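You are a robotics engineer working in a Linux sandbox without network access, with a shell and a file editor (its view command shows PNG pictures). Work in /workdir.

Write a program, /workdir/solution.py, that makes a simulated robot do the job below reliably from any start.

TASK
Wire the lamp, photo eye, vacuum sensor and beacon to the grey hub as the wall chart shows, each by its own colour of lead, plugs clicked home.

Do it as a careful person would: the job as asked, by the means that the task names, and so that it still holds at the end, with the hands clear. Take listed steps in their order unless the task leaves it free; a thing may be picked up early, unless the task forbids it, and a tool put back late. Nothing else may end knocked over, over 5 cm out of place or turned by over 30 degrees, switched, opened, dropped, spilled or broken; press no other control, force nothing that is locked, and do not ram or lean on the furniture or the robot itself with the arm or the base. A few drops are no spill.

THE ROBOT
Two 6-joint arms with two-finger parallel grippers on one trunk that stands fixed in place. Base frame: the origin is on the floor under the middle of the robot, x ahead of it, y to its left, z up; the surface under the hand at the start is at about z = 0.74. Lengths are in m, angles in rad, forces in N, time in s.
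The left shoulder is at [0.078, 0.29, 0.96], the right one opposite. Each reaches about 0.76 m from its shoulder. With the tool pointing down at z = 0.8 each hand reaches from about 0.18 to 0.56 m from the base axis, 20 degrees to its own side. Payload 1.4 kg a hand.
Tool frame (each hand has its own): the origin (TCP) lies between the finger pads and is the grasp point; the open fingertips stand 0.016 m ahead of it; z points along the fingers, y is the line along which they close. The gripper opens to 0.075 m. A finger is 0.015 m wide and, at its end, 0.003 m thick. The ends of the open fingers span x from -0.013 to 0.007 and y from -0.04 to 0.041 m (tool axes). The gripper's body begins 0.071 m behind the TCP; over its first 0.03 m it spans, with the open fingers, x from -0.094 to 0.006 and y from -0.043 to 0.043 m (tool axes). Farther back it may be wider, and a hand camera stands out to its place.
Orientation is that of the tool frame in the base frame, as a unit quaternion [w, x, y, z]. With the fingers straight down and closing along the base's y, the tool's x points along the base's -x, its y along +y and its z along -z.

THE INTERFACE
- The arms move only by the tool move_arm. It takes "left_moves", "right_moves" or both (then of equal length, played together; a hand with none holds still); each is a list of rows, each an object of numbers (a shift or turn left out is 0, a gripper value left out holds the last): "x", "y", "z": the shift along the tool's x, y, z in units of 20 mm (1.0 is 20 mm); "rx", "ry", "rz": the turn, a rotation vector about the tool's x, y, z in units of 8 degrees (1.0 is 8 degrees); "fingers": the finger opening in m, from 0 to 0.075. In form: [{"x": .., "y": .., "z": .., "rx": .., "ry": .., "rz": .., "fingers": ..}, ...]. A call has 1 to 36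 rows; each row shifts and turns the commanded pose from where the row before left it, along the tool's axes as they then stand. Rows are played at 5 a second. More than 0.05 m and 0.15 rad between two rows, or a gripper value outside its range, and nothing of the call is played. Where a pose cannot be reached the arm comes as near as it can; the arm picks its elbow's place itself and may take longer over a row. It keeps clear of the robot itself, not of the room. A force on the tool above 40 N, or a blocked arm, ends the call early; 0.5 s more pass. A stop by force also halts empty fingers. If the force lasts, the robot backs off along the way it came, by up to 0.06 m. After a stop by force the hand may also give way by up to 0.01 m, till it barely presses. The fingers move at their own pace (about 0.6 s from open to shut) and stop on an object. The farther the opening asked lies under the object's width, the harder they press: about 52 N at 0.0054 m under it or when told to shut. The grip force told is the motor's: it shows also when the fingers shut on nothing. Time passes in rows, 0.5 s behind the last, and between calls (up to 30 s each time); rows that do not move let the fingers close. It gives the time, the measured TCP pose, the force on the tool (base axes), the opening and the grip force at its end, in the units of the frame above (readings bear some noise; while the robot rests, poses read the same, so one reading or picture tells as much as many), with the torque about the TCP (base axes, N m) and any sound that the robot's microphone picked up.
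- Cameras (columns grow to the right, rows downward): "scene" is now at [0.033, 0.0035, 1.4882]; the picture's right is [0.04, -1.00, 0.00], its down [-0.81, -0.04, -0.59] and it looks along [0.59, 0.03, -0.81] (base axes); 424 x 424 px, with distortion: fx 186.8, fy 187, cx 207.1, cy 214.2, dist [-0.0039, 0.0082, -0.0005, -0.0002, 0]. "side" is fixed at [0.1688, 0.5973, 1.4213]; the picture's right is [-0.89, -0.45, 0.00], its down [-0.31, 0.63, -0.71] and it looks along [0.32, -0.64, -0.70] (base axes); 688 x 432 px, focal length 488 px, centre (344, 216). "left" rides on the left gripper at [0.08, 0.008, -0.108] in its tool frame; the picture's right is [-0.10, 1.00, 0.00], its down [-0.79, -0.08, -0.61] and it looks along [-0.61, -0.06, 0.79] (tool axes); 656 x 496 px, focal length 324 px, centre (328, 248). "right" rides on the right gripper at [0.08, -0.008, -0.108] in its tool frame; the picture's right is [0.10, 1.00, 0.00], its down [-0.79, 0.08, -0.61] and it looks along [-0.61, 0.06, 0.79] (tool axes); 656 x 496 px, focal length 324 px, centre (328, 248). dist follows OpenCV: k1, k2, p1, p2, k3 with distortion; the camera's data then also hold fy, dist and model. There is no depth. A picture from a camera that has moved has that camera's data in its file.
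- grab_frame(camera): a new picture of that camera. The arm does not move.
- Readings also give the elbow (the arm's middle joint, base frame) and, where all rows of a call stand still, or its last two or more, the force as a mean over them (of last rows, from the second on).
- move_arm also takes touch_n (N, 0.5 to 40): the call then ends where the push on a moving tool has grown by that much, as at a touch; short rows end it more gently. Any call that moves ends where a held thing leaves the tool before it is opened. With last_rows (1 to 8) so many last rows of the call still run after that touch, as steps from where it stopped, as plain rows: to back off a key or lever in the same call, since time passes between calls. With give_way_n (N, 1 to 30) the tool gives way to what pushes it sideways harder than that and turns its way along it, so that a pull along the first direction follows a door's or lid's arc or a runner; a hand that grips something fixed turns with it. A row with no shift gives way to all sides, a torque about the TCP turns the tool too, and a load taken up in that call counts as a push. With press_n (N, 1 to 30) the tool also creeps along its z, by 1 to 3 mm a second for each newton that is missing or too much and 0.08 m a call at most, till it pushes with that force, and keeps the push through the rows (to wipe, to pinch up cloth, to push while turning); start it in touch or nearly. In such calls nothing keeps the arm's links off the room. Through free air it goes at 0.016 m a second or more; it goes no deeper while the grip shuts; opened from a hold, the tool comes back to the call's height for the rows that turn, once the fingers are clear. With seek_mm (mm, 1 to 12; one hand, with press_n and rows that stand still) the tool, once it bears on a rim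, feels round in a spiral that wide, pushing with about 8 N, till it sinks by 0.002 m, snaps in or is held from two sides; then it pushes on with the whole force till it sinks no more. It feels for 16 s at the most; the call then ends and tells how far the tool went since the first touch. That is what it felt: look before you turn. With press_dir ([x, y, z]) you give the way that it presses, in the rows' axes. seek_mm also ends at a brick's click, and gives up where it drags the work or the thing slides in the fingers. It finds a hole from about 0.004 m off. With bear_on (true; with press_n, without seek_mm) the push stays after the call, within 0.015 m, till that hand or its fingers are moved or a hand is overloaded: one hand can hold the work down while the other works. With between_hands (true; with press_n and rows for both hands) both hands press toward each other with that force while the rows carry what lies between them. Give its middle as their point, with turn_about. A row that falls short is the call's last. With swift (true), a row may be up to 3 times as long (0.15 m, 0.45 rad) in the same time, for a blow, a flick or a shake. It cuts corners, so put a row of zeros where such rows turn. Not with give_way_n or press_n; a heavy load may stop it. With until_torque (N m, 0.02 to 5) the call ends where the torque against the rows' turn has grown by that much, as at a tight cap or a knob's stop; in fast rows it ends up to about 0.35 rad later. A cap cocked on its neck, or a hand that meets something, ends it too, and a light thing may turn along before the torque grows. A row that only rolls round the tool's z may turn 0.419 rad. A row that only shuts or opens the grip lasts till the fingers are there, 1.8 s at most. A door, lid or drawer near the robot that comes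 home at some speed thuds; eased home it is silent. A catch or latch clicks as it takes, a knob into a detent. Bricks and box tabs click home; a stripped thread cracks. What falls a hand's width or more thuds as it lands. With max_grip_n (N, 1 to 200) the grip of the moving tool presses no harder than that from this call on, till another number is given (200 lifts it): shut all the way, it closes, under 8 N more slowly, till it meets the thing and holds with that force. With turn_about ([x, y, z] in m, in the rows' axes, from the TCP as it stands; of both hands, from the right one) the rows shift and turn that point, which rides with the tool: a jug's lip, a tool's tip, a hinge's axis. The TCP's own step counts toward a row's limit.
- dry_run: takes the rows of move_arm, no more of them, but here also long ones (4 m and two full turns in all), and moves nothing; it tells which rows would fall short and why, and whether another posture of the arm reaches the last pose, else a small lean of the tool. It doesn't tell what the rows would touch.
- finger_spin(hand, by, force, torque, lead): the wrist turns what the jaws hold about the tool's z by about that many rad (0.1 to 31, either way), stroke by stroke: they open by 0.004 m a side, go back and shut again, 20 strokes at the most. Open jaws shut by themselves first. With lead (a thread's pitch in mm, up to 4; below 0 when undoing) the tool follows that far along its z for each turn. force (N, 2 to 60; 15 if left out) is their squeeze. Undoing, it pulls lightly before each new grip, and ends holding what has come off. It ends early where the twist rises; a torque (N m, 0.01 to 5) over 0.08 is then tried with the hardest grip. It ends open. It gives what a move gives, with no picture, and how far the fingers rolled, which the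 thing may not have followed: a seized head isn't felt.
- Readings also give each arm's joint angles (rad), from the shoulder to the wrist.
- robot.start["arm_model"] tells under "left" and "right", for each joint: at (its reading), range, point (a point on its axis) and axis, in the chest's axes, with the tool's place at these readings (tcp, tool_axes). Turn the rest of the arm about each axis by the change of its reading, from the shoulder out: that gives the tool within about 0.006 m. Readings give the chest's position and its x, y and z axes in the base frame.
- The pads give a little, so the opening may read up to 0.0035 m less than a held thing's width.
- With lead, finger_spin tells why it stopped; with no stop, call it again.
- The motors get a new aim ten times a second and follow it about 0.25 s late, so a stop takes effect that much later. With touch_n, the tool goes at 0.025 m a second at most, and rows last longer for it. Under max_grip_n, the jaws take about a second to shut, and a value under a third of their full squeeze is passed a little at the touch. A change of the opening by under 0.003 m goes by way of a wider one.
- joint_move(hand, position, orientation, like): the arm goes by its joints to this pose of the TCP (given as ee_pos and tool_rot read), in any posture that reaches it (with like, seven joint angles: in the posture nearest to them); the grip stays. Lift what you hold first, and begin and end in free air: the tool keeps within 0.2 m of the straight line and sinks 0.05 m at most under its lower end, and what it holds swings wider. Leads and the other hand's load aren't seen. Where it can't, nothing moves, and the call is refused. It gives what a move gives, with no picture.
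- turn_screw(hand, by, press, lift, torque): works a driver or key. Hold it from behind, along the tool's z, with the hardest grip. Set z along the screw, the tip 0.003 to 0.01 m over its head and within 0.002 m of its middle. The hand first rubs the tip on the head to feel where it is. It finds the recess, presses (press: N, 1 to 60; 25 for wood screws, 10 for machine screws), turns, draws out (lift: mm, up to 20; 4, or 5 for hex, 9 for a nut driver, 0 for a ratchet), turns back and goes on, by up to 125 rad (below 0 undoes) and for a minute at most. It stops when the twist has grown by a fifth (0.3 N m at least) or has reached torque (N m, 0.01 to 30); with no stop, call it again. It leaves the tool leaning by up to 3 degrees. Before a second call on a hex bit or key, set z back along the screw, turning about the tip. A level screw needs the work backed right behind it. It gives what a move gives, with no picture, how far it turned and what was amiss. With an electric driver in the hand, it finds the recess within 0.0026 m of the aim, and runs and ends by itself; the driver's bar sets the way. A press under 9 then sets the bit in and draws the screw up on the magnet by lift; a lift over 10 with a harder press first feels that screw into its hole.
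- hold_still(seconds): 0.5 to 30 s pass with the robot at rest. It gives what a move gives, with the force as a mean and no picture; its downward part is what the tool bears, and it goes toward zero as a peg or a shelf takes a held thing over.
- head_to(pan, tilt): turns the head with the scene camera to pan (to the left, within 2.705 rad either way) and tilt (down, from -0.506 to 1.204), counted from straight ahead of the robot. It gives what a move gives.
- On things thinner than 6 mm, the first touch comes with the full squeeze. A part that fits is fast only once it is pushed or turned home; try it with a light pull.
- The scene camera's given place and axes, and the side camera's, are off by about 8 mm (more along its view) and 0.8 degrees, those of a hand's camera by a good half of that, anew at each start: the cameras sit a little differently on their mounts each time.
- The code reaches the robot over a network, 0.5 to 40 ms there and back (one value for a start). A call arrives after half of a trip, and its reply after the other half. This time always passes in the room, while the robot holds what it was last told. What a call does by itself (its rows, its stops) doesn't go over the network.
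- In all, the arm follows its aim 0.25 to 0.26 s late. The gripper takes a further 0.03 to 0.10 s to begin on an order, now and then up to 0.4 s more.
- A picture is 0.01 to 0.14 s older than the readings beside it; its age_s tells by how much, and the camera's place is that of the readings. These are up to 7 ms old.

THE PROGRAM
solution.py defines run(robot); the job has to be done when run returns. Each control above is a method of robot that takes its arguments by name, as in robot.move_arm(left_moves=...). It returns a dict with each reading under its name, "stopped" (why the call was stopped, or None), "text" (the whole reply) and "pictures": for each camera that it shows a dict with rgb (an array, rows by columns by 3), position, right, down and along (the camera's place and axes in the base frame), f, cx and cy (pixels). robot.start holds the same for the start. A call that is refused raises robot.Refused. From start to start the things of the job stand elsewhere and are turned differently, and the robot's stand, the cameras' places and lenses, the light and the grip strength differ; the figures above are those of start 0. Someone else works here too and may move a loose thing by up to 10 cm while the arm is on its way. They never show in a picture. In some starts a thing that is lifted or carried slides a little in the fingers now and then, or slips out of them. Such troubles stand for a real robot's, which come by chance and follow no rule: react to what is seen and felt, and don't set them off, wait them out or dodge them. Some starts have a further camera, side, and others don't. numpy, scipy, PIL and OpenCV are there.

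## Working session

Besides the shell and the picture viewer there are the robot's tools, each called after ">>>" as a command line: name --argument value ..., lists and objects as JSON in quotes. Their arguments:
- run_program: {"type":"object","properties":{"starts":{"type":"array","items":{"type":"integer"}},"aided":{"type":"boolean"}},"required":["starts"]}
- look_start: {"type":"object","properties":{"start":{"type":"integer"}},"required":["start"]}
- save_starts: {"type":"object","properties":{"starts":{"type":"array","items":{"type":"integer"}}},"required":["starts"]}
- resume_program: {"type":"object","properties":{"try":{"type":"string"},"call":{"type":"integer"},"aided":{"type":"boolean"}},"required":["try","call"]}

Start 0 reads:
time: 0.0
left_ee_pos: [0.3015, 0.1462, 0.9659]
left_tool_rot: [0.004, 0.001, 1.0, 0.002]
left_force: [0.3, -0.5, 0.5]
left_wrist_torque: [0.01, 0.02, 0.04]
left_width: 0.0749
left_grip_force: 0.0
left_joint angles: [0.497, 0.197, 0.0, 1.665, 1.278, 1.578, 0.496]
left_elbow: [0.1231, 0.266, 1.219]
right_ee_pos: [0.2988, -0.1476, 0.9664]
right_tool_rot: [0.001, -0.002, 1.0, 0.005]
right_force: [-0.1, 0.4, 0.2]
right_wrist_torque: [-0.02, 0.01, 0.01]
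right_width: 0.0749
right_grip_force: 0.3
right_joint angles: [0.49, 0.182, 0.0, 1.679, 1.274, 1.562, 0.487]
right_elbow: [0.1199, -0.2679, 1.2199]
chest position: [0.0, -0.0, 0.9601]
chest axes: [[1.0, 0.0, 0.0], [0.0, 1.0, 0.0], [0.0, 0.0, 1.0]]
head pan, tilt: [0.044, 0.944]
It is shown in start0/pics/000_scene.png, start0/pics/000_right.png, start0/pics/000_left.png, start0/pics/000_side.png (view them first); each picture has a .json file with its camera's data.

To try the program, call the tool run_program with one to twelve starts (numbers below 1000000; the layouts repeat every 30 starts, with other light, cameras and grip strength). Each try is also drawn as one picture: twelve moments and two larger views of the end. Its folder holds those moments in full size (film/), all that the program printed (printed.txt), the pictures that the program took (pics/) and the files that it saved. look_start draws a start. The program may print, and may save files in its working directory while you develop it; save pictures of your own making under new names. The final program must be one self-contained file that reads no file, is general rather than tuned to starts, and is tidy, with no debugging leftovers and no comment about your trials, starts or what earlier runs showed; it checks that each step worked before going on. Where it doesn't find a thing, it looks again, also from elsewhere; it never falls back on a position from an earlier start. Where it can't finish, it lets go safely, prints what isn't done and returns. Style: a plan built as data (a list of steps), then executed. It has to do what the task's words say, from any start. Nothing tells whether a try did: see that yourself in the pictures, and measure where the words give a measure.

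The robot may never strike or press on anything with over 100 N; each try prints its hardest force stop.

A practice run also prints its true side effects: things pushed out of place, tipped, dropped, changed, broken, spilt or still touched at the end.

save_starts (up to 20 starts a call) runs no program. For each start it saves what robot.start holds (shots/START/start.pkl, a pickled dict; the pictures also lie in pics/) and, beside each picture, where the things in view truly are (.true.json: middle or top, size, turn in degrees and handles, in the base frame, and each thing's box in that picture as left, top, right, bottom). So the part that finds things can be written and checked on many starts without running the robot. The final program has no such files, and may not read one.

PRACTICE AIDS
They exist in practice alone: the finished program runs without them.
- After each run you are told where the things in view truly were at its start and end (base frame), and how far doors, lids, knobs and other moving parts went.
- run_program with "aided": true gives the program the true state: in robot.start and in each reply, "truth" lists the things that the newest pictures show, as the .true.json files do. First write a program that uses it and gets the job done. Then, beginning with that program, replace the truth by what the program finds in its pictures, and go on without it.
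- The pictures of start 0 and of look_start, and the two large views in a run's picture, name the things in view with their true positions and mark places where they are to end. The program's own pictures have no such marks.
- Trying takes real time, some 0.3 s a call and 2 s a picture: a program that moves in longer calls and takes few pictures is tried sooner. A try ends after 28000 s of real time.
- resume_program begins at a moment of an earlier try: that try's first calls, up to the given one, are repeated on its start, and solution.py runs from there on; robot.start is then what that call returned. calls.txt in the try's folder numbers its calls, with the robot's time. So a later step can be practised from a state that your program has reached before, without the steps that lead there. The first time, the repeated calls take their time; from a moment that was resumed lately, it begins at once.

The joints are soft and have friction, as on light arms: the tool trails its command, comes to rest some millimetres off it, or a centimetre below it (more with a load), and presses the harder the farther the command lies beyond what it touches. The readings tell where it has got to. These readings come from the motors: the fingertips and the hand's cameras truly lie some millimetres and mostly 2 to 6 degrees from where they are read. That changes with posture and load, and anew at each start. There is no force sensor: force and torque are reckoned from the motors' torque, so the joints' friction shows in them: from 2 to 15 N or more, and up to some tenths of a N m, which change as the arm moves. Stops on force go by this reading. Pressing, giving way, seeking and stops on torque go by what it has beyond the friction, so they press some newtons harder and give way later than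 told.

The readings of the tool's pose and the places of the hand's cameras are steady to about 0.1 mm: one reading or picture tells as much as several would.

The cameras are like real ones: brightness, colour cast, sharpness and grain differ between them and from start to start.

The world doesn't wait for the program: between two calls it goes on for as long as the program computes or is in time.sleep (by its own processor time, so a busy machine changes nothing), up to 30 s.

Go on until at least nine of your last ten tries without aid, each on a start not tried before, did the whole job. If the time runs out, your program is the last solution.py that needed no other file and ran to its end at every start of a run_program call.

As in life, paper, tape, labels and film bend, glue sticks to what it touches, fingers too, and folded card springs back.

```bash
cd /workdir; ls -laR . | head -50; cat start0/pics/*.json; nproc; free -g; python3 -c "import cv2, scipy, numpy; print(cv2.__version__, scipy.__version__, numpy.__version__)"; python3 --version; pip list 2>/dev/null
```

```text
.:
total 16
drwxr-xr-x  4 agent agent 4096 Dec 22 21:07 .
drwxr-xr-x 22 root  root  4096 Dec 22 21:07 ..
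drwxr-xr-x  2 agent agent 4096 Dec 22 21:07 pics
drwxr-xr-x  3 agent agent 4096 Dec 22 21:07 start0

./pics:
total 8
drwxr-xr-x 2 agent agent 4096 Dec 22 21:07 .
drwxr-xr-x 4 agent agent 4096 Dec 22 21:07 ..

./start0:
total 12
drwxr-xr-x 3 agent agent 4096 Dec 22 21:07 .
drwxr-xr-x 4 agent agent 4096 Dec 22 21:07 ..
drwxr-xr-x 2 agent agent 4096 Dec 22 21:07 pics

./start0/pics:
total 1624
drwxr-xr-x 2 agent agent   4096 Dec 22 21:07 .
drwxr-xr-x 3 agent agent   4096 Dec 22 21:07 ..
-rw-r--r-- 1 agent agent    197 Jan  1  1970 000_left.json
-rw-r--r-- 1 agent agent 521158 Jan  1  1970 000_left.png
-rw-r--r-- 1 agent agent    196 Jan  1  1970 000_right.json
-rw-r--r-- 1 agent agent 452262 Jan  1  1970 000_right.png
-rw-r--r-- 1 agent agent    275 Jan  1  1970 000_scene.json
-rw-r--r-- 1 agent agent 240534 Jan  1  1970 000_scene.png
-rw-r--r-- 1 agent agent    198 Jan  1  1970 000_side.json
-rw-r--r-- 1 agent agent 413770 Jan  1  1970 000_side.png
{"position": [0.2211, 0.1542, 1.0736], "right": [0.0999, 0.995, 0.0036], "down": [0.7813, -0.0808, 0.6188], "along": [0.616, -0.0589, -0.7856], "f": 324.3, "cx": 328.0, "cy": 248.0, "age_s": 0.078}{"position": [0.2188, -0.1567, 1.0739], "right": [-0.0996, 0.995, 0.01], "down": [0.7845, 0.0723, 0.6159], "along": [0.6121, 0.0692, -0.7878], "f": 324.3, "cx": 328.0, "cy": 248.0, "age_s": 0.095}{"position": [0.033, 0.0035, 1.4882], "right": [0.0443, -0.999, 0.0], "down": [-0.8095, -0.0359, -0.5861], "along": [0.5855, 0.026, -0.8103], "f": 186.8, "cx": 207.1, "cy": 214.2, "fy": 187.0, "dist": [-0.0039, 0.0082, -0.0005, -0.0002, 0], "model": "radial", "age_s": 0.089}{"position": [0.1688, 0.5973, 1.4213], "right": [-0.894, -0.4482, 0.0], "down": [-0.3139, 0.6261, -0.7138], "along": [0.3199, -0.6381, -0.7004], "f": 488.4, "cx": 344.0, "cy":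 216.0, "age_s": 0.074}2
               total        used        free      shared  buff/cache   available
Mem:               3           0           3           0           0           3
Swap:              0           0           0
4.12.0 1.16.1 2.3.5
Python 3.13.15
```

View /workdir/start0/pics/000_scene.png

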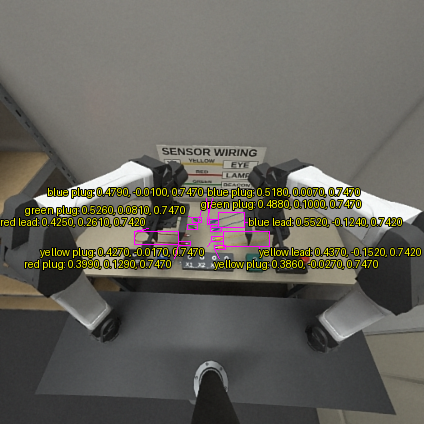

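View /workdir/start0/pics/000_right.png

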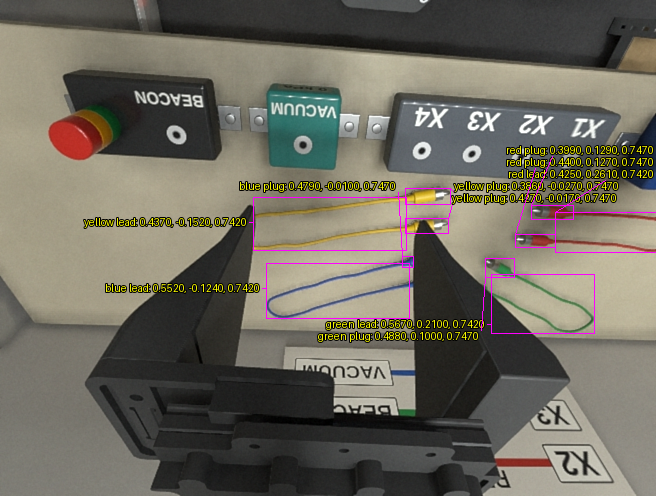

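View /workdir/start0/pics/000_left.png

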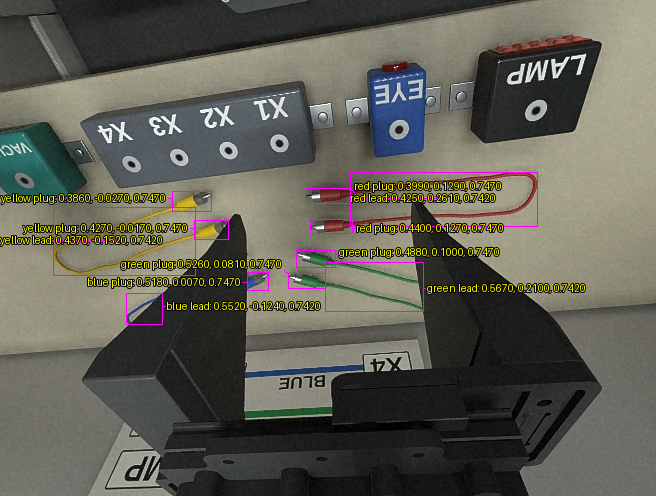

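View /workdir/start0/pics/000_side.png

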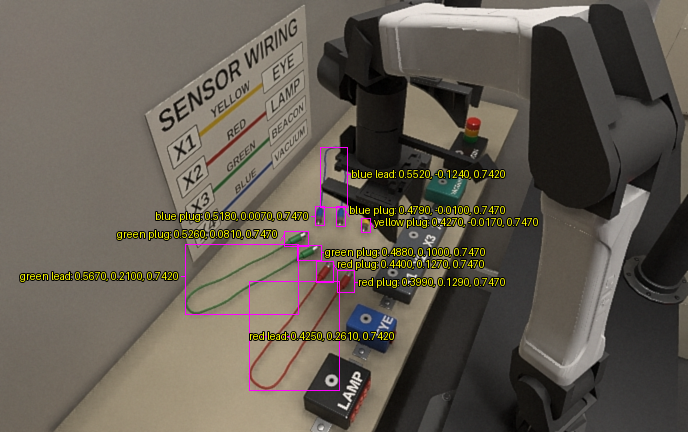

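>>> save_starts --starts '[0,1,2,3,4,5,6,7,8,9,10,11,12,13,14]'

```text
shots/0: start.pkl, pics/000_scene.true.json, pics/000_right.true.json, pics/000_left.true.json, pics/000_side.true.json
shots/1: start.pkl, pics/000_scene.true.json, pics/000_right.true.json, pics/000_left.true.json, pics/000_side.true.json
shots/2: start.pkl, pics/000_scene.true.json, pics/000_right.true.json, pics/000_left.true.json, pics/000_side.true.json
shots/3: start.pkl, pics/000_scene.true.json, pics/000_right.true.json, pics/000_left.true.json, pics/000_side.true.json
shots/4: start.pkl, pics/000_scene.true.json, pics/000_right.true.json, pics/000_left.true.json, pics/000_side.true.json
shots/5: start.pkl, pics/000_scene.true.json, pics/000_right.true.json, pics/000_left.true.json, pics/000_side.true.json
shots/6: start.pkl, pics/000_scene.true.json, pics/000_right.true.json, pics/000_left.true.json, pics/000_side.true.json
shots/7: start.pkl, pics/000_scene.true.json, pics/000_right.true.json, pics/000_left.true.json, pics/000_side.true.json
shots/8: start.pkl, pics/000_scene.true.json, pics/000_right.true.json, pics/000_left.true.json, pics/000_side.true.json
shots/9: start.pkl, pics/000_scene.true.json, pics/000_right.true.json, pics/000_left.true.json, pics/000_side.true.json
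shots/10: start.pkl, pics/000_scene.true.json, pics/000_right.true.json, pics/000_left.true.json, pics/000_side.true.json
shots/11: start.pkl, pics/000_scene.true.json, pics/000_right.true.json, pics/000_left.true.json, pics/000_side.true.json
shots/12: start.pkl, pics/000_scene.true.json, pics/000_right.true.json, pics/000_left.true.json, pics/000_side.true.json
shots/13: start.pkl, pics/000_scene.true.json, pics/000_right.true.json, pics/000_left.true.json, pics/000_side.true.json
shots/14: start.pkl, pics/000_scene.true.json, pics/000_right.true.json, pics/000_left.true.json, pics/000_side.true.json
```

```bash
cd /workdir; ls -la shots/0 shots/0/pics; cat shots/0/pics/000_left.true.json; echo; cat shots/0/pics/000_side.true.json; python3 -c "
import pickle
s=pickle.load(open('shots/0/start.pkl','rb'))
for k,v in s.items():
    if k=='pictures':
        for c,p in v.items(): print(c,{a:(b if a!='rgb' else b.shape) for a,b in p.items()})
    else: print(k,repr(v))
"
```

```text
shots/0:
total 3324
drwxr-xr-x  3 agent agent    4096 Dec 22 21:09 .
drwxr-xr-x 17 agent agent    4096 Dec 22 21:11 ..
drwxr-xr-x  2 agent agent    4096 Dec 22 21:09 pics
-rw-r--r--  1 agent agent 3388435 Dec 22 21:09 start.pkl

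shots/0/pics:
total 1656
drwxr-xr-x 2 agent agent   4096 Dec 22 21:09 .
drwxr-xr-x 3 agent agent   4096 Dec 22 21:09 ..
-rw-r--r-- 1 agent agent    197 Jan  1  1970 000_left.json
-rw-r--r-- 1 agent agent 537181 Jan  1  1970 000_left.png
-rw-r--r-- 1 agent agent   2192 Jan  1  1970 000_left.true.json
-rw-r--r-- 1 agent agent    196 Jan  1  1970 000_right.json
-rw-r--r-- 1 agent agent 458611 Jan  1  1970 000_right.png
-rw-r--r-- 1 agent agent   2164 Jan  1  1970 000_right.true.json
-rw-r--r-- 1 agent agent    275 Jan  1  1970 000_scene.json
-rw-r--r-- 1 agent agent 238466 Jan  1  1970 000_scene.png
-rw-r--r-- 1 agent agent   2164 Jan  1  1970 000_scene.true.json
-rw-r--r-- 1 agent agent    198 Jan  1  1970 000_side.json
-rw-r--r-- 1 agent agent 413402 Jan  1  1970 000_side.png
-rw-r--r-- 1 agent agent   2164 Jan  1  1970 000_side.true.json
{"time_s": 0.0, "things": [{"name": "yellow lead", "centre": [0.437, -0.152, 0.742], "corners": [[0.432, -0.04, 0.747], [0.391, -0.05, 0.747], [0.439, -0.245, 0.742], [0.473, -0.24, 0.742]], "top_z": 0.747, "box": [53, 207, 195, 275]}, {"name": "yellow plug", "centre": [0.427, -0.017, 0.747], "size": [0.014, 0.014, 0.052], "yaw": -3.0, "tilt": 90, "foot_top_z": [0.74, 0.755], "box": [194, 220, 228, 239]}, {"name": "yellow plug", "centre": [0.386, -0.027, 0.747], "size": [0.014, 0.014, 0.052], "yaw": -89.0, "tilt": 90, "foot_top_z": [0.74, 0.754], "box": [172, 191, 211, 211]}, {"name": "red lead", "centre": [0.425, 0.261, 0.742], "corners": [[0.41, 0.354, 0.742], [0.4, 0.153, 0.747], [0.441, 0.151, 0.747], [0.447, 0.351, 0.742]], "top_z": 0.747, "box": [350, 172, 537, 226]}, {"name": "red plug", "centre": [0.44, 0.127, 0.747], "size": [0.014, 0.014, 0.052], "yaw": 157.0, "tilt": 90, "foot_top_z": [0.74, 0.755], "box": [310, 219, 352, 233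]}, {"name": "red plug", "centre": [0.399, 0.129, 0.747], "size": [0.014, 0.014, 0.052], "yaw": 15.0, "tilt": 90, "foot_top_z": [0.74, 0.755], "box": [305, 188, 350, 203]}, {"name": "green lead", "centre": [0.567, 0.21, 0.742], "corners": [[0.596, 0.301, 0.742], [0.499, 0.121, 0.747], [0.536, 0.102, 0.747], [0.623, 0.283, 0.742]], "top_z": 0.747, "box": [325, 262, 423, 311]}, {"name": "green plug", "centre": [0.526, 0.081, 0.747], "size": [0.014, 0.014, 0.052], "yaw": 146.0, "tilt": 90, "foot_top_z": [0.74, 0.755], "box": [288, 273, 325, 288]}, {"name": "green plug", "centre": [0.488, 0.1, 0.747], "size": [0.014, 0.014, 0.052], "yaw": -4.0, "tilt": 90, "foot_top_z": [0.74, 0.754], "box": [296, 250, 335, 267]}, {"name": "blue lead", "centre": [0.552, -0.124, 0.742], "corners": [[0.527, -0.015, 0.747], [0.489, -0.032, 0.747], [0.576, -0.217, 0.742], [0.608, -0.2, 0.742]], "top_z": 0.747, "box": [126, 293, 162, 324]}, {"name": "blue plug", "centre": [0.518, 0.007, 0.747], "size": [0.014, 0.014, 0.052], "yaw": 11.0, "tilt": 90, "foot_top_z": [0.74, 0.755], "box": [247, 272, 268, 290]}, {"name": "blue plug", "centre": [0.479, -0.01, 0.747], "size": [0.014, 0.014, 0.052], "yaw": -145.0, "tilt": 90, "foot_top_z": [0.74, 0.755]}]}
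{"time_s": 0.0, "things": [{"name": "yellow lead", "centre": [0.437, -0.152, 0.742], "corners": [[0.432, -0.04, 0.747], [0.391, -0.05, 0.747], [0.439, -0.245, 0.742], [0.473, -0.24, 0.742]], "top_z": 0.747}, {"name": "yellow plug", "centre": [0.427, -0.017, 0.747], "size": [0.014, 0.014, 0.052], "yaw": -3.0, "tilt": 90, "foot_top_z": [0.74, 0.755], "box": [361, 218, 370, 232]}, {"name": "yellow plug", "centre": [0.386, -0.027, 0.747], "size": [0.014, 0.014, 0.052], "yaw": -89.0, "tilt": 90, "foot_top_z": [0.74, 0.754]}, {"name": "red lead", "centre": [0.425, 0.261, 0.742], "corners": [[0.41, 0.354, 0.742], [0.4, 0.153, 0.747], [0.441, 0.151, 0.747], [0.447, 0.351, 0.742]], "top_z": 0.747, "box": [249, 281, 339, 390]}, {"name": "red plug", "centre": [0.44, 0.127, 0.747], "size": [0.014, 0.014, 0.052], "yaw": 157.0, "tilt": 90, "foot_top_z": [0.74, 0.755], "box": [316, 261, 333, 282]}, {"name": "red plug", "centre": [0.399, 0.129, 0.747], "size": [0.014, 0.014, 0.052], "yaw": 15.0, "tilt": 90, "foot_top_z": [0.74, 0.755], "box": [337, 270, 354, 292]}, {"name": "green lead", "centre": [0.567, 0.21, 0.742], "corners": [[0.596, 0.301, 0.742], [0.499, 0.121, 0.747], [0.536, 0.102, 0.747], [0.623, 0.283, 0.742]], "top_z": 0.747, "box": [185, 244, 298, 314]}, {"name": "green plug", "centre": [0.526, 0.081, 0.747], "size": [0.014, 0.014, 0.052], "yaw": 146.0, "tilt": 90, "foot_top_z": [0.74, 0.755], "box": [284, 231, 308, 246]}, {"name": "green plug", "centre": [0.488, 0.1, 0.747], "size": [0.014, 0.014, 0.052], "yaw": -4.0, "tilt": 90, "foot_top_z": [0.74, 0.754], "box": [297, 245, 321, 260]}, {"name": "blue lead", "centre": [0.552, -0.124, 0.742], "corners": [[0.527, -0.015, 0.747], [0.489, -0.032, 0.747], [0.576, -0.217, 0.742], [0.608, -0.2, 0.742]], "top_z": 0.747, "box": [320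, 147, 347, 207]}, {"name": "blue plug", "centre": [0.518, 0.007, 0.747], "size": [0.014, 0.014, 0.052], "yaw": 11.0, "tilt": 90, "foot_top_z": [0.74, 0.755], "box": [315, 206, 324, 225]}, {"name": "blue plug", "centre": [0.479, -0.01, 0.747], "size": [0.014, 0.014, 0.052], "yaw": -145.0, "tilt": 90, "foot_top_z": [0.74, 0.755], "box": [336, 206, 345, 226]}]}stopped None
text 'time: 0.0\nleft_ee_pos: [0.3015, 0.1462, 0.9659]\nleft_tool_rot: [0.004, 0.001, 1.0, 0.002]\nleft_force: [0.3, -0.5, 0.5]\nleft_wrist_torque: [0.01, 0.02, 0.04]\nleft_width: 0.0749\nleft_grip_force: 0.0\nleft_joint angles: [0.497, 0.197, 0.0, 1.665, 1.278, 1.578, 0.496]\nleft_elbow: [0.1231, 0.266, 1.219]\nright_ee_pos: [0.2988, -0.1476, 0.9664]\nright_tool_rot: [0.001, -0.002, 1.0, 0.005]\nright_force: [-0.1, 0.4, 0.2]\nright_wrist_torque: [-0.02, 0.01, 0.01]\nright_width: 0.0749\nright_grip_force: 0.3\nright_joint angles: [0.49, 0.182, 0.0, 1.679, 1.274, 1.562, 0.487]\nright_elbow: [0.1199, -0.2679, 1.2199]\nchest position: [0.0, -0.0, 0.9601]\nchest axes: [[1.0, 0.0, 0.0], [0.0, 1.0, 0.0], [0.0, 0.0, 1.0]]\nhead pan, tilt: [0.044, 0.944]'
time 0.0
left_ee_pos [0.3015, 0.1462, 0.9659]
left_tool_rot [0.004, 0.001, 1.0, 0.002]
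left_force [0.3, -0.5, 0.5]
left_wrist_torque [0.01, 0.02, 0.04]
left_width 0.0749
left_grip_force 0.0
left_joint angles [0.497, 0.197, 0.0, 1.665, 1.278, 1.578, 0.496]
left_elbow [0.1231, 0.266, 1.219]
right_ee_pos [0.2988, -0.1476, 0.9664]
right_tool_rot [0.001, -0.002, 1.0, 0.005]
right_force [-0.1, 0.4, 0.2]
right_wrist_torque [-0.02, 0.01, 0.01]
right_width 0.0749
right_grip_force 0.3
right_joint angles [0.49, 0.182, 0.0, 1.679, 1.274, 1.562, 0.487]
right_elbow [0.1199, -0.2679, 1.2199]
chest position [0.0, -0.0, 0.9601]
chest axes [[1.0, 0.0, 0.0], [0.0, 1.0, 0.0], [0.0, 0.0, 1.0]]
head pan, tilt [0.044, 0.944]
scene {'position': array([0.033 , 0.0035, 1.4882]), 'right': array([ 0.0443, -0.999 ,  0.    ]), 'down': array([-0.8095, -0.0359, -0.5861]), 'along': array([ 0.5855,  0.026 , -0.8103]), 'f': 186.8, 'cx': 207.1, 'cy': 214.2, 'fy': 187.0, 'dist': array([-0.0039,  0.0082, -0.0005, -0.0002,  0.    ]), 'model': 'radial', 'age_s': 0.089, 'rgb': (424, 424, 3)}
right {'position': array([ 0.2188, -0.1567,  1.0739]), 'right': array([-0.0996,  0.995 ,  0.01  ]), 'down': array([0.7845, 0.0723, 0.6159]), 'along': array([ 0.6121,  0.0692, -0.7878]), 'f': 324.3, 'cx': 328.0, 'cy': 248.0, 'age_s': 0.095, 'rgb': (496, 656, 3)}
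left {'position': array([0.2211, 0.1542, 1.0736]), 'right': array([0.0999, 0.995 , 0.0036]), 'down': array([ 0.7813, -0.0808,  0.6188]), 'along': array([ 0.616 , -0.0589, -0.7856]), 'f': 324.3, 'cx': 328.0, 'cy': 248.0, 'age_s': 0.078, 'rgb': (496, 656, 3)}
side {'position': array([0.1688, 0.5973, 1.4213]), 'right': array([-0.894 , -0.4482,  0.    ]), 'down': array([-0.3139,  0.6261, -0.7138]), 'along': array([ 0.3199, -0.6381, -0.7004]), 'f': 488.4, 'cx': 344.0, 'cy': 216.0, 'age_s': 0.074, 'rgb': (432, 688, 3)}
arm_model {'left': {'at': [0.49777, 0.19635, 0.0, 1.66435, 1.27671, 1.57708, 0.49602], 'range': [[-2.58309, 3.01942], [-1.53589, 2.05949], [0.0, 0.0], [0.03491, 3.05433], [-1.53589, 1.53589], [0.03491, 3.10669], [-2.05949, 2.05949]], 'point': [[0.06, 0.3, -0.0409], [0.0776, 0.2904, 0.0], [0.0776, 0.2904, 0.0], [0.1228, 0.2658, 0.2589], [0.3442, 0.1455, 0.2464], [0.3792, 0.1266, 0.1725], [0.3447, 0.1455, 0.1371]], 'axis': [[0.0, 0.0, -1.0], [0.4775, 0.8786, 0.0], [0.0, 0.0, 0.0], [0.4775, 0.8786, 0.0], [0.4775, 0.8786, 0.0], [0.8786, -0.4775, 0.0041], [-0.0066, -0.0035, 1.0]], 'slides': [False, False, False, False, False, False, False], 'tcp': [0.3015, 0.1461, 0.0058], 'tool_axes': [[-1.0, 0.0017, -0.0066], [0.0017, 1.0, 0.0035], [0.0066, 0.0035, -1.0]]}, 'right': {'at': [0.48991, 0.18186, 0.0, 1.67936, 1.27374, 1.56172, 0.48712], 'range': [[-2.58309, 3.01942], [-1.53589, 2.05949], [0.0, 0.0], [0.03491, 3.05433], [-1.53589, 1.53589], [0.03491, 3.10669], [-2.05949, 2.05949]], 'point': [[0.06, -0.3, -0.0409], [0.0776, -0.2906, 0.0], [0.0776, -0.2906, 0.0], [0.1198, -0.2681, 0.2596], [0.3421, -0.1496, 0.247], [0.3774, -0.1308, 0.1732], [0.3426, -0.1489, 0.1377]], 'axis': [[0.0, 0.0, 1.0], [-0.4706, 0.8824, 0.0], [0.0, 0.0, 0.0], [-0.4706, 0.8824, 0.0], [-0.4706, 0.8824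, 0.0], [-0.8824, -0.4705, -0.0067], [0.0016, 0.0112, -0.9999]], 'slides': [False, False, False, False, False, False, False], 'tcp': [0.2988, -0.1476, 0.0066], 'tool_axes': [[-1.0, -0.0028, -0.0016], [-0.0028, 0.9999, 0.0112], [0.0016, 0.0112, -0.9999]]}}
```

```bash
cd /workdir; mkdir -p dev; cat > dev/mont.py <<'E'
import sys,cv2,numpy as np
def mont(files,out,cols=3,scale=1.0,rot=False):
    ims=[cv2.imread(f) if isinstance(f,str) else f for f in files]
    ims=[i for i in ims if i is not None]
    if rot: ims=[i[::-1,::-1].copy() for i in ims]
    ims=[cv2.resize(i,None,fx=scale,fy=scale,interpolation=cv2.INTER_AREA if scale<1 else cv2.INTER_CUBIC) for i in ims]
    h=max(i.shape[0] for i in ims);w=max(i.shape[1] for i in ims)
    rows=(len(ims)+cols-1)//cols
    M=np.zeros((rows*h,cols*w,3),np.uint8)
    for k,i in enumerate(ims):
        M[k//cols*h:k//cols*h+i.shape[0],k%cols*w:k%cols*w+i.shape[1]]=i
    cv2.imwrite(out,M)
if __name__=='__main__':
    mont(sys.argv[4:],sys.argv[1],int(sys.argv[2]),float(sys.argv[3]))
E
python3 dev/mont.py pics/m1.png 3 1 shots/{1,2,3,4,5,6,7,8,9}/pics/000_side.png
python3 dev/mont.py pics/m2.png 3 1 shots/{1,2,3,4,5,6,7,8,9}/pics/000_left.png
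python3 dev/mont.py pics/m3.png 4 1.2 shots/{0,1,2,3,4,5,6,7,8,9,10,11}/pics/000_scene.png
```

```text
(no output)
```

View /workdir/pics/m1.png

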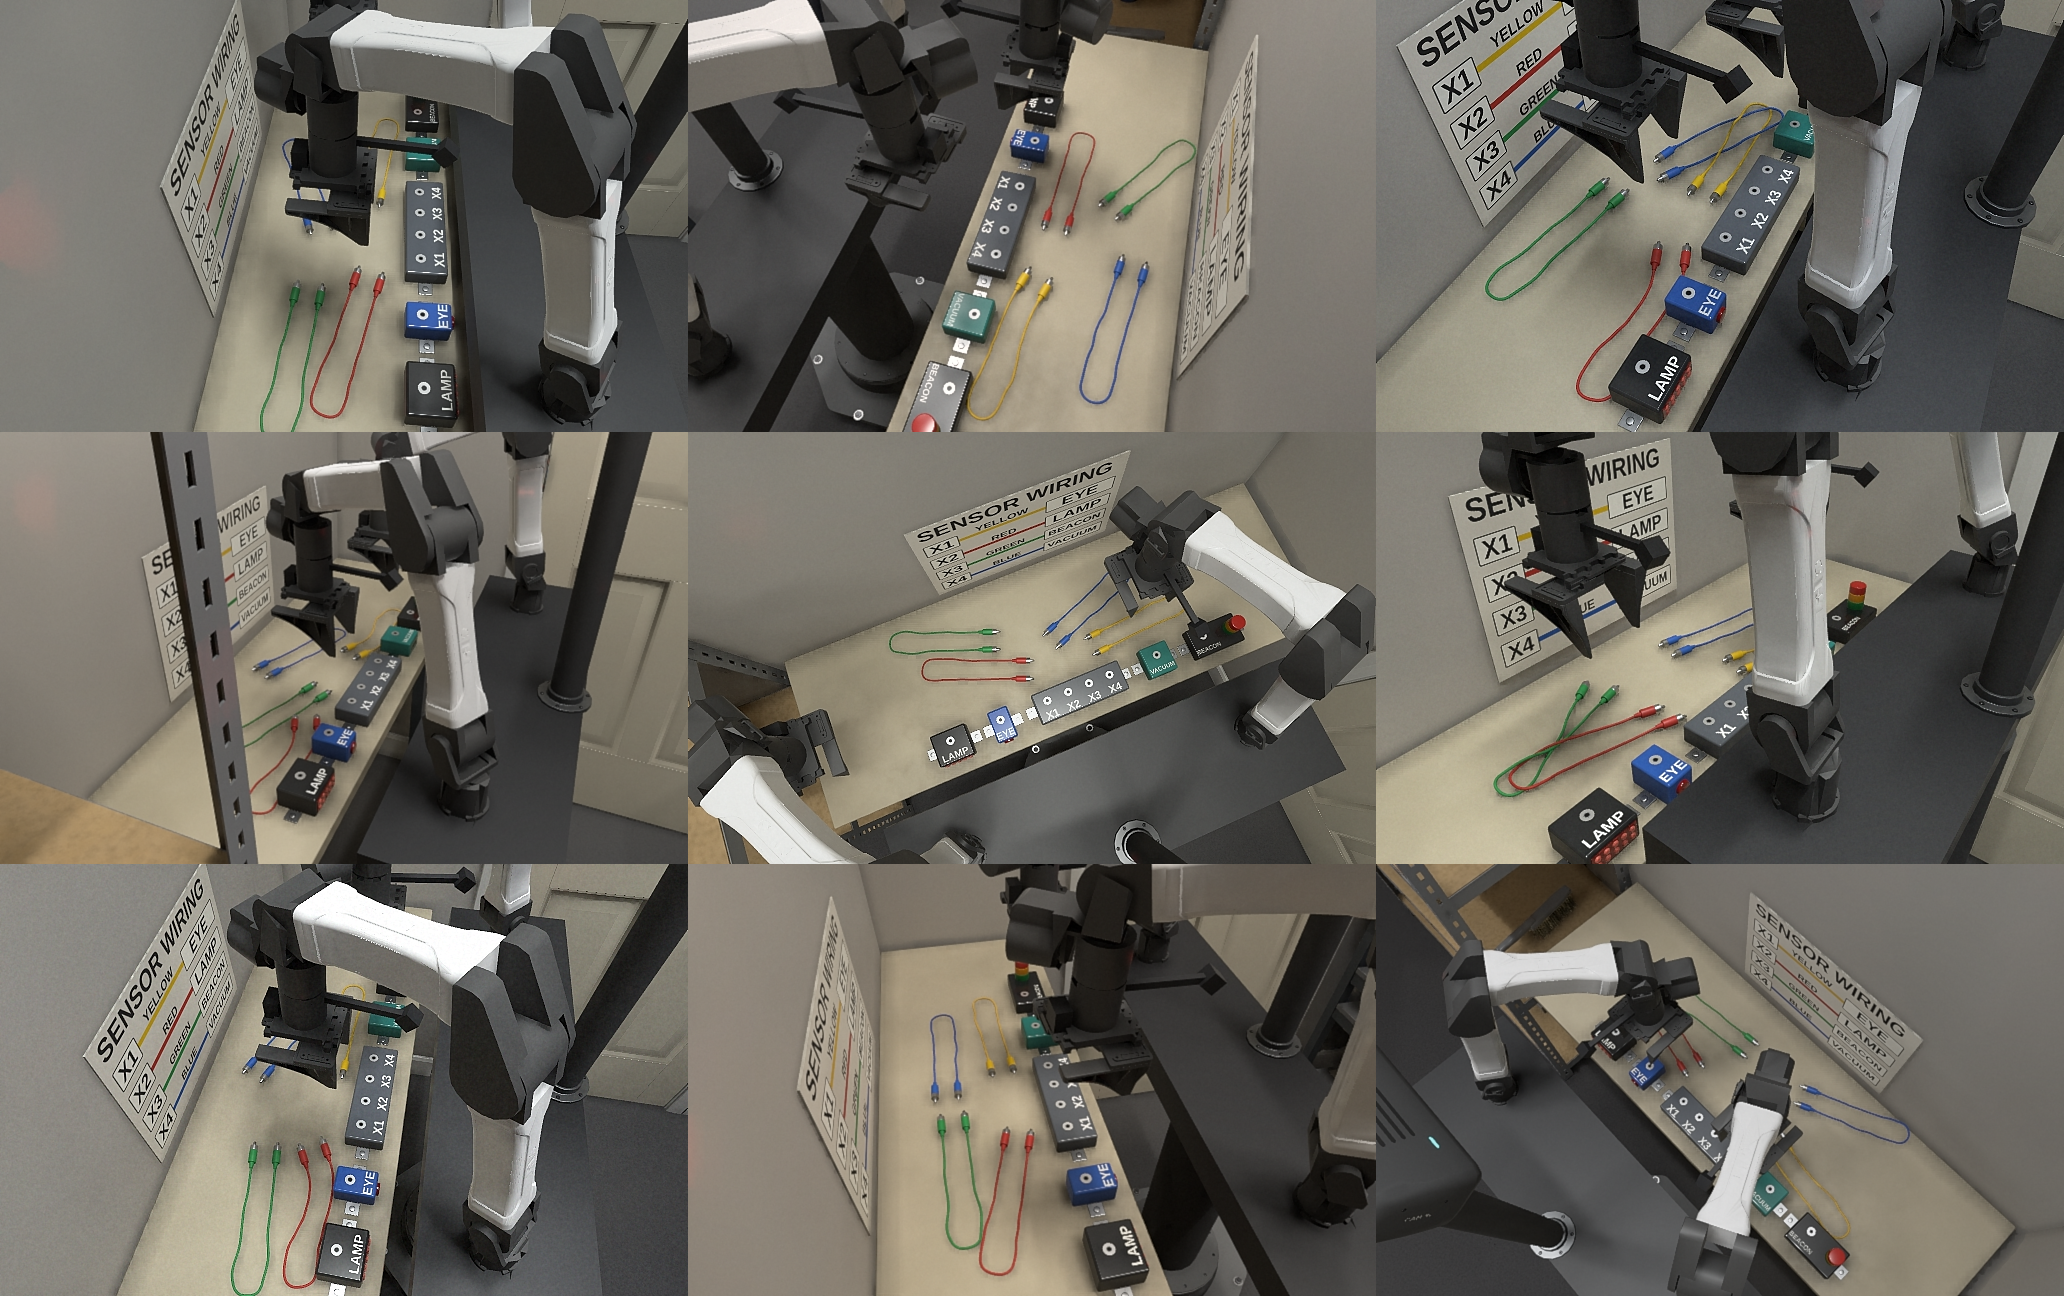

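View /workdir/pics/m2.png

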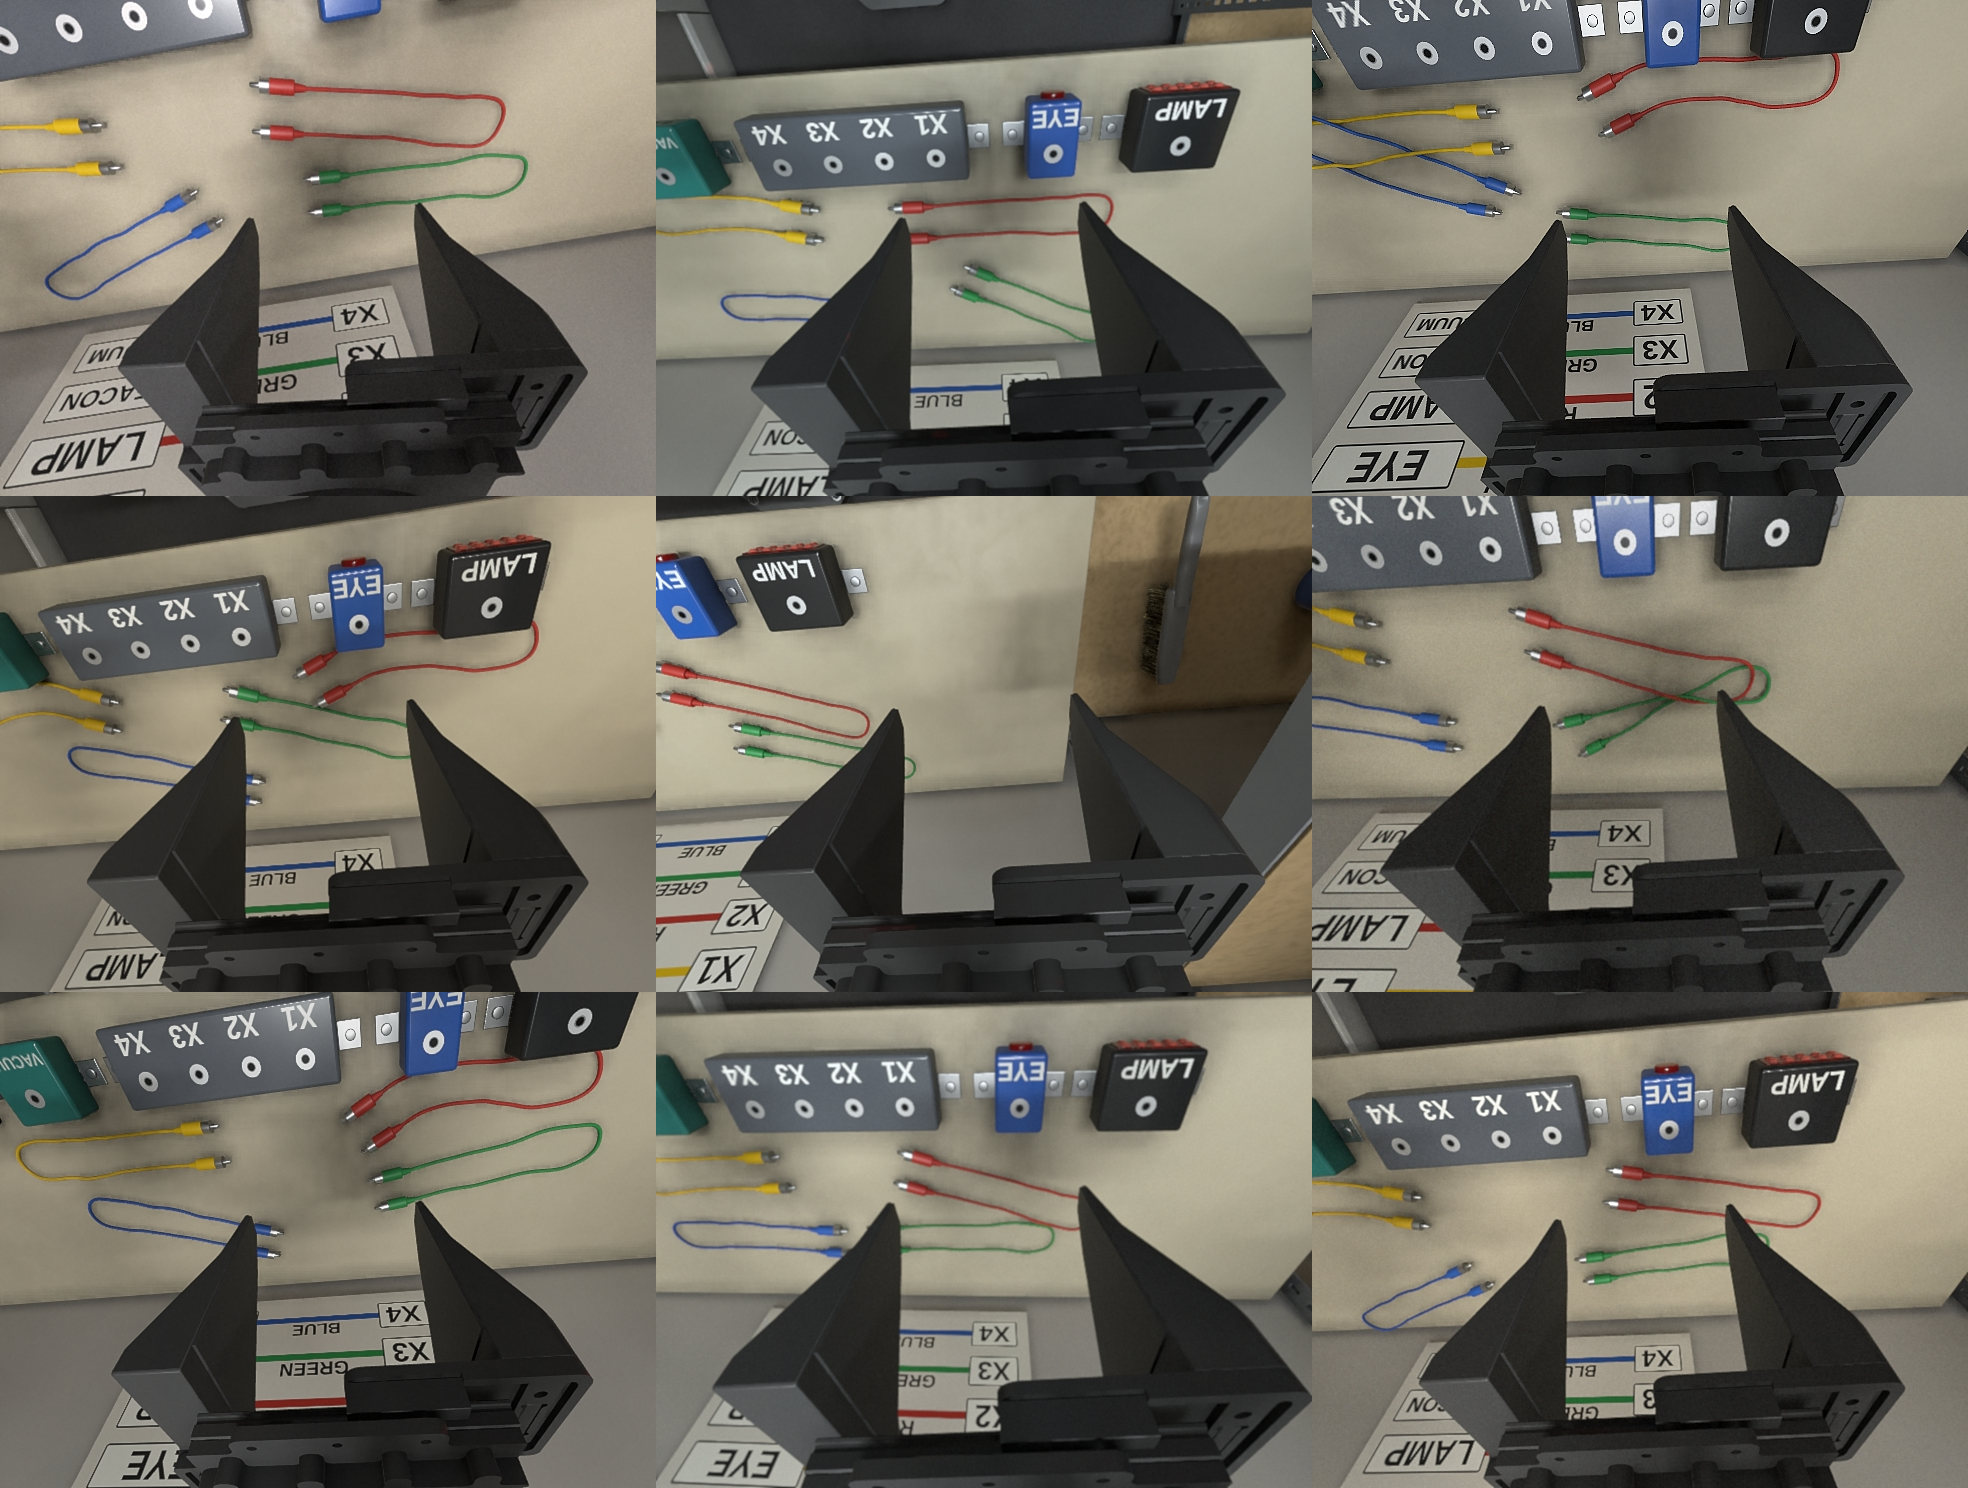

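View /workdir/pics/m3.png

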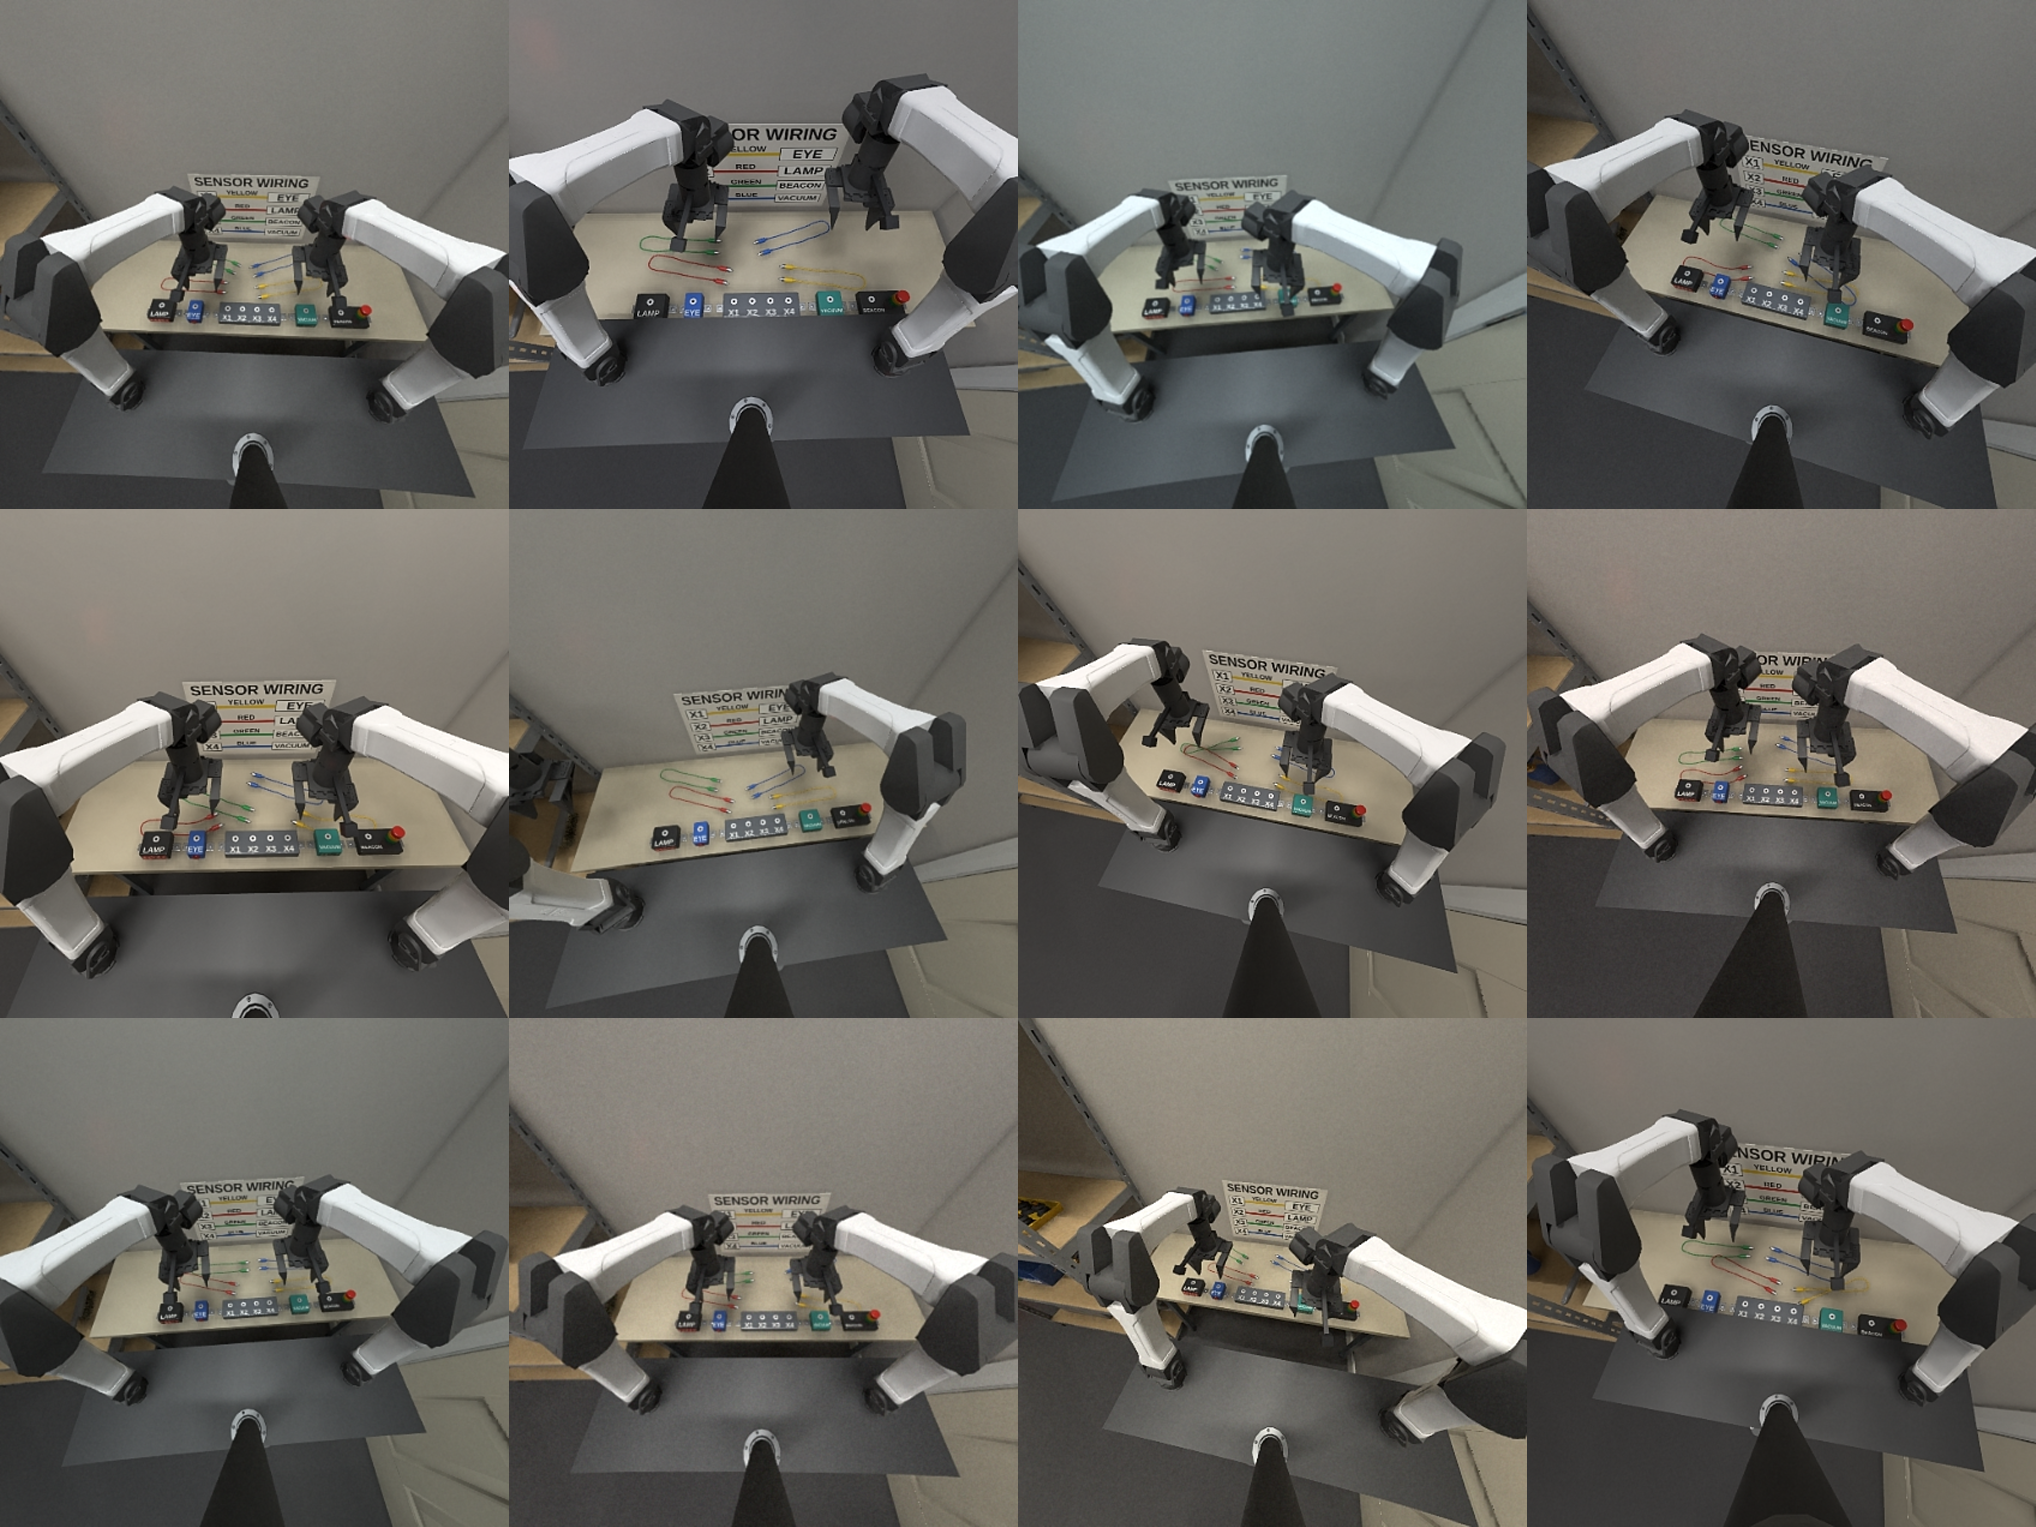

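>>> save_starts --starts '[15,16,17,18,19,20,21,22,23,24,25,26,27,28,29]'

```text
shots/15: start.pkl, pics/000_scene.true.json, pics/000_right.true.json, pics/000_left.true.json, pics/000_side.true.json
shots/16: start.pkl, pics/000_scene.true.json, pics/000_right.true.json, pics/000_left.true.json, pics/000_side.true.json
shots/17: start.pkl, pics/000_scene.true.json, pics/000_right.true.json, pics/000_left.true.json, pics/000_side.true.json
shots/18: start.pkl, pics/000_scene.true.json, pics/000_right.true.json, pics/000_left.true.json, pics/000_side.true.json
shots/19: start.pkl, pics/000_scene.true.json, pics/000_right.true.json, pics/000_left.true.json, pics/000_side.true.json
shots/20: start.pkl, pics/000_scene.true.json, pics/000_right.true.json, pics/000_left.true.json, pics/000_side.true.json
shots/21: start.pkl, pics/000_scene.true.json, pics/000_right.true.json, pics/000_left.true.json, pics/000_side.true.json
shots/22: start.pkl, pics/000_scene.true.json, pics/000_right.true.json, pics/000_left.true.json, pics/000_side.true.json
shots/23: start.pkl, pics/000_scene.true.json, pics/000_right.true.json, pics/000_left.true.json, pics/000_side.true.json
shots/24: start.pkl, pics/000_scene.true.json, pics/000_right.true.json, pics/000_left.true.json, pics/000_side.true.json
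shots/25: start.pkl, pics/000_scene.true.json, pics/000_right.true.json, pics/000_left.true.json, pics/000_side.true.json
shots/26: start.pkl, pics/000_scene.true.json, pics/000_right.true.json, pics/000_left.true.json, pics/000_side.true.json
shots/27: start.pkl, pics/000_scene.true.json, pics/000_right.true.json, pics/000_left.true.json, pics/000_side.true.json
shots/28: start.pkl, pics/000_scene.true.json, pics/000_right.true.json, pics/000_left.true.json, pics/000_side.true.json
shots/29: start.pkl, pics/000_scene.true.json, pics/000_right.true.json, pics/000_left.true.json, pics/000_side.true.json
```

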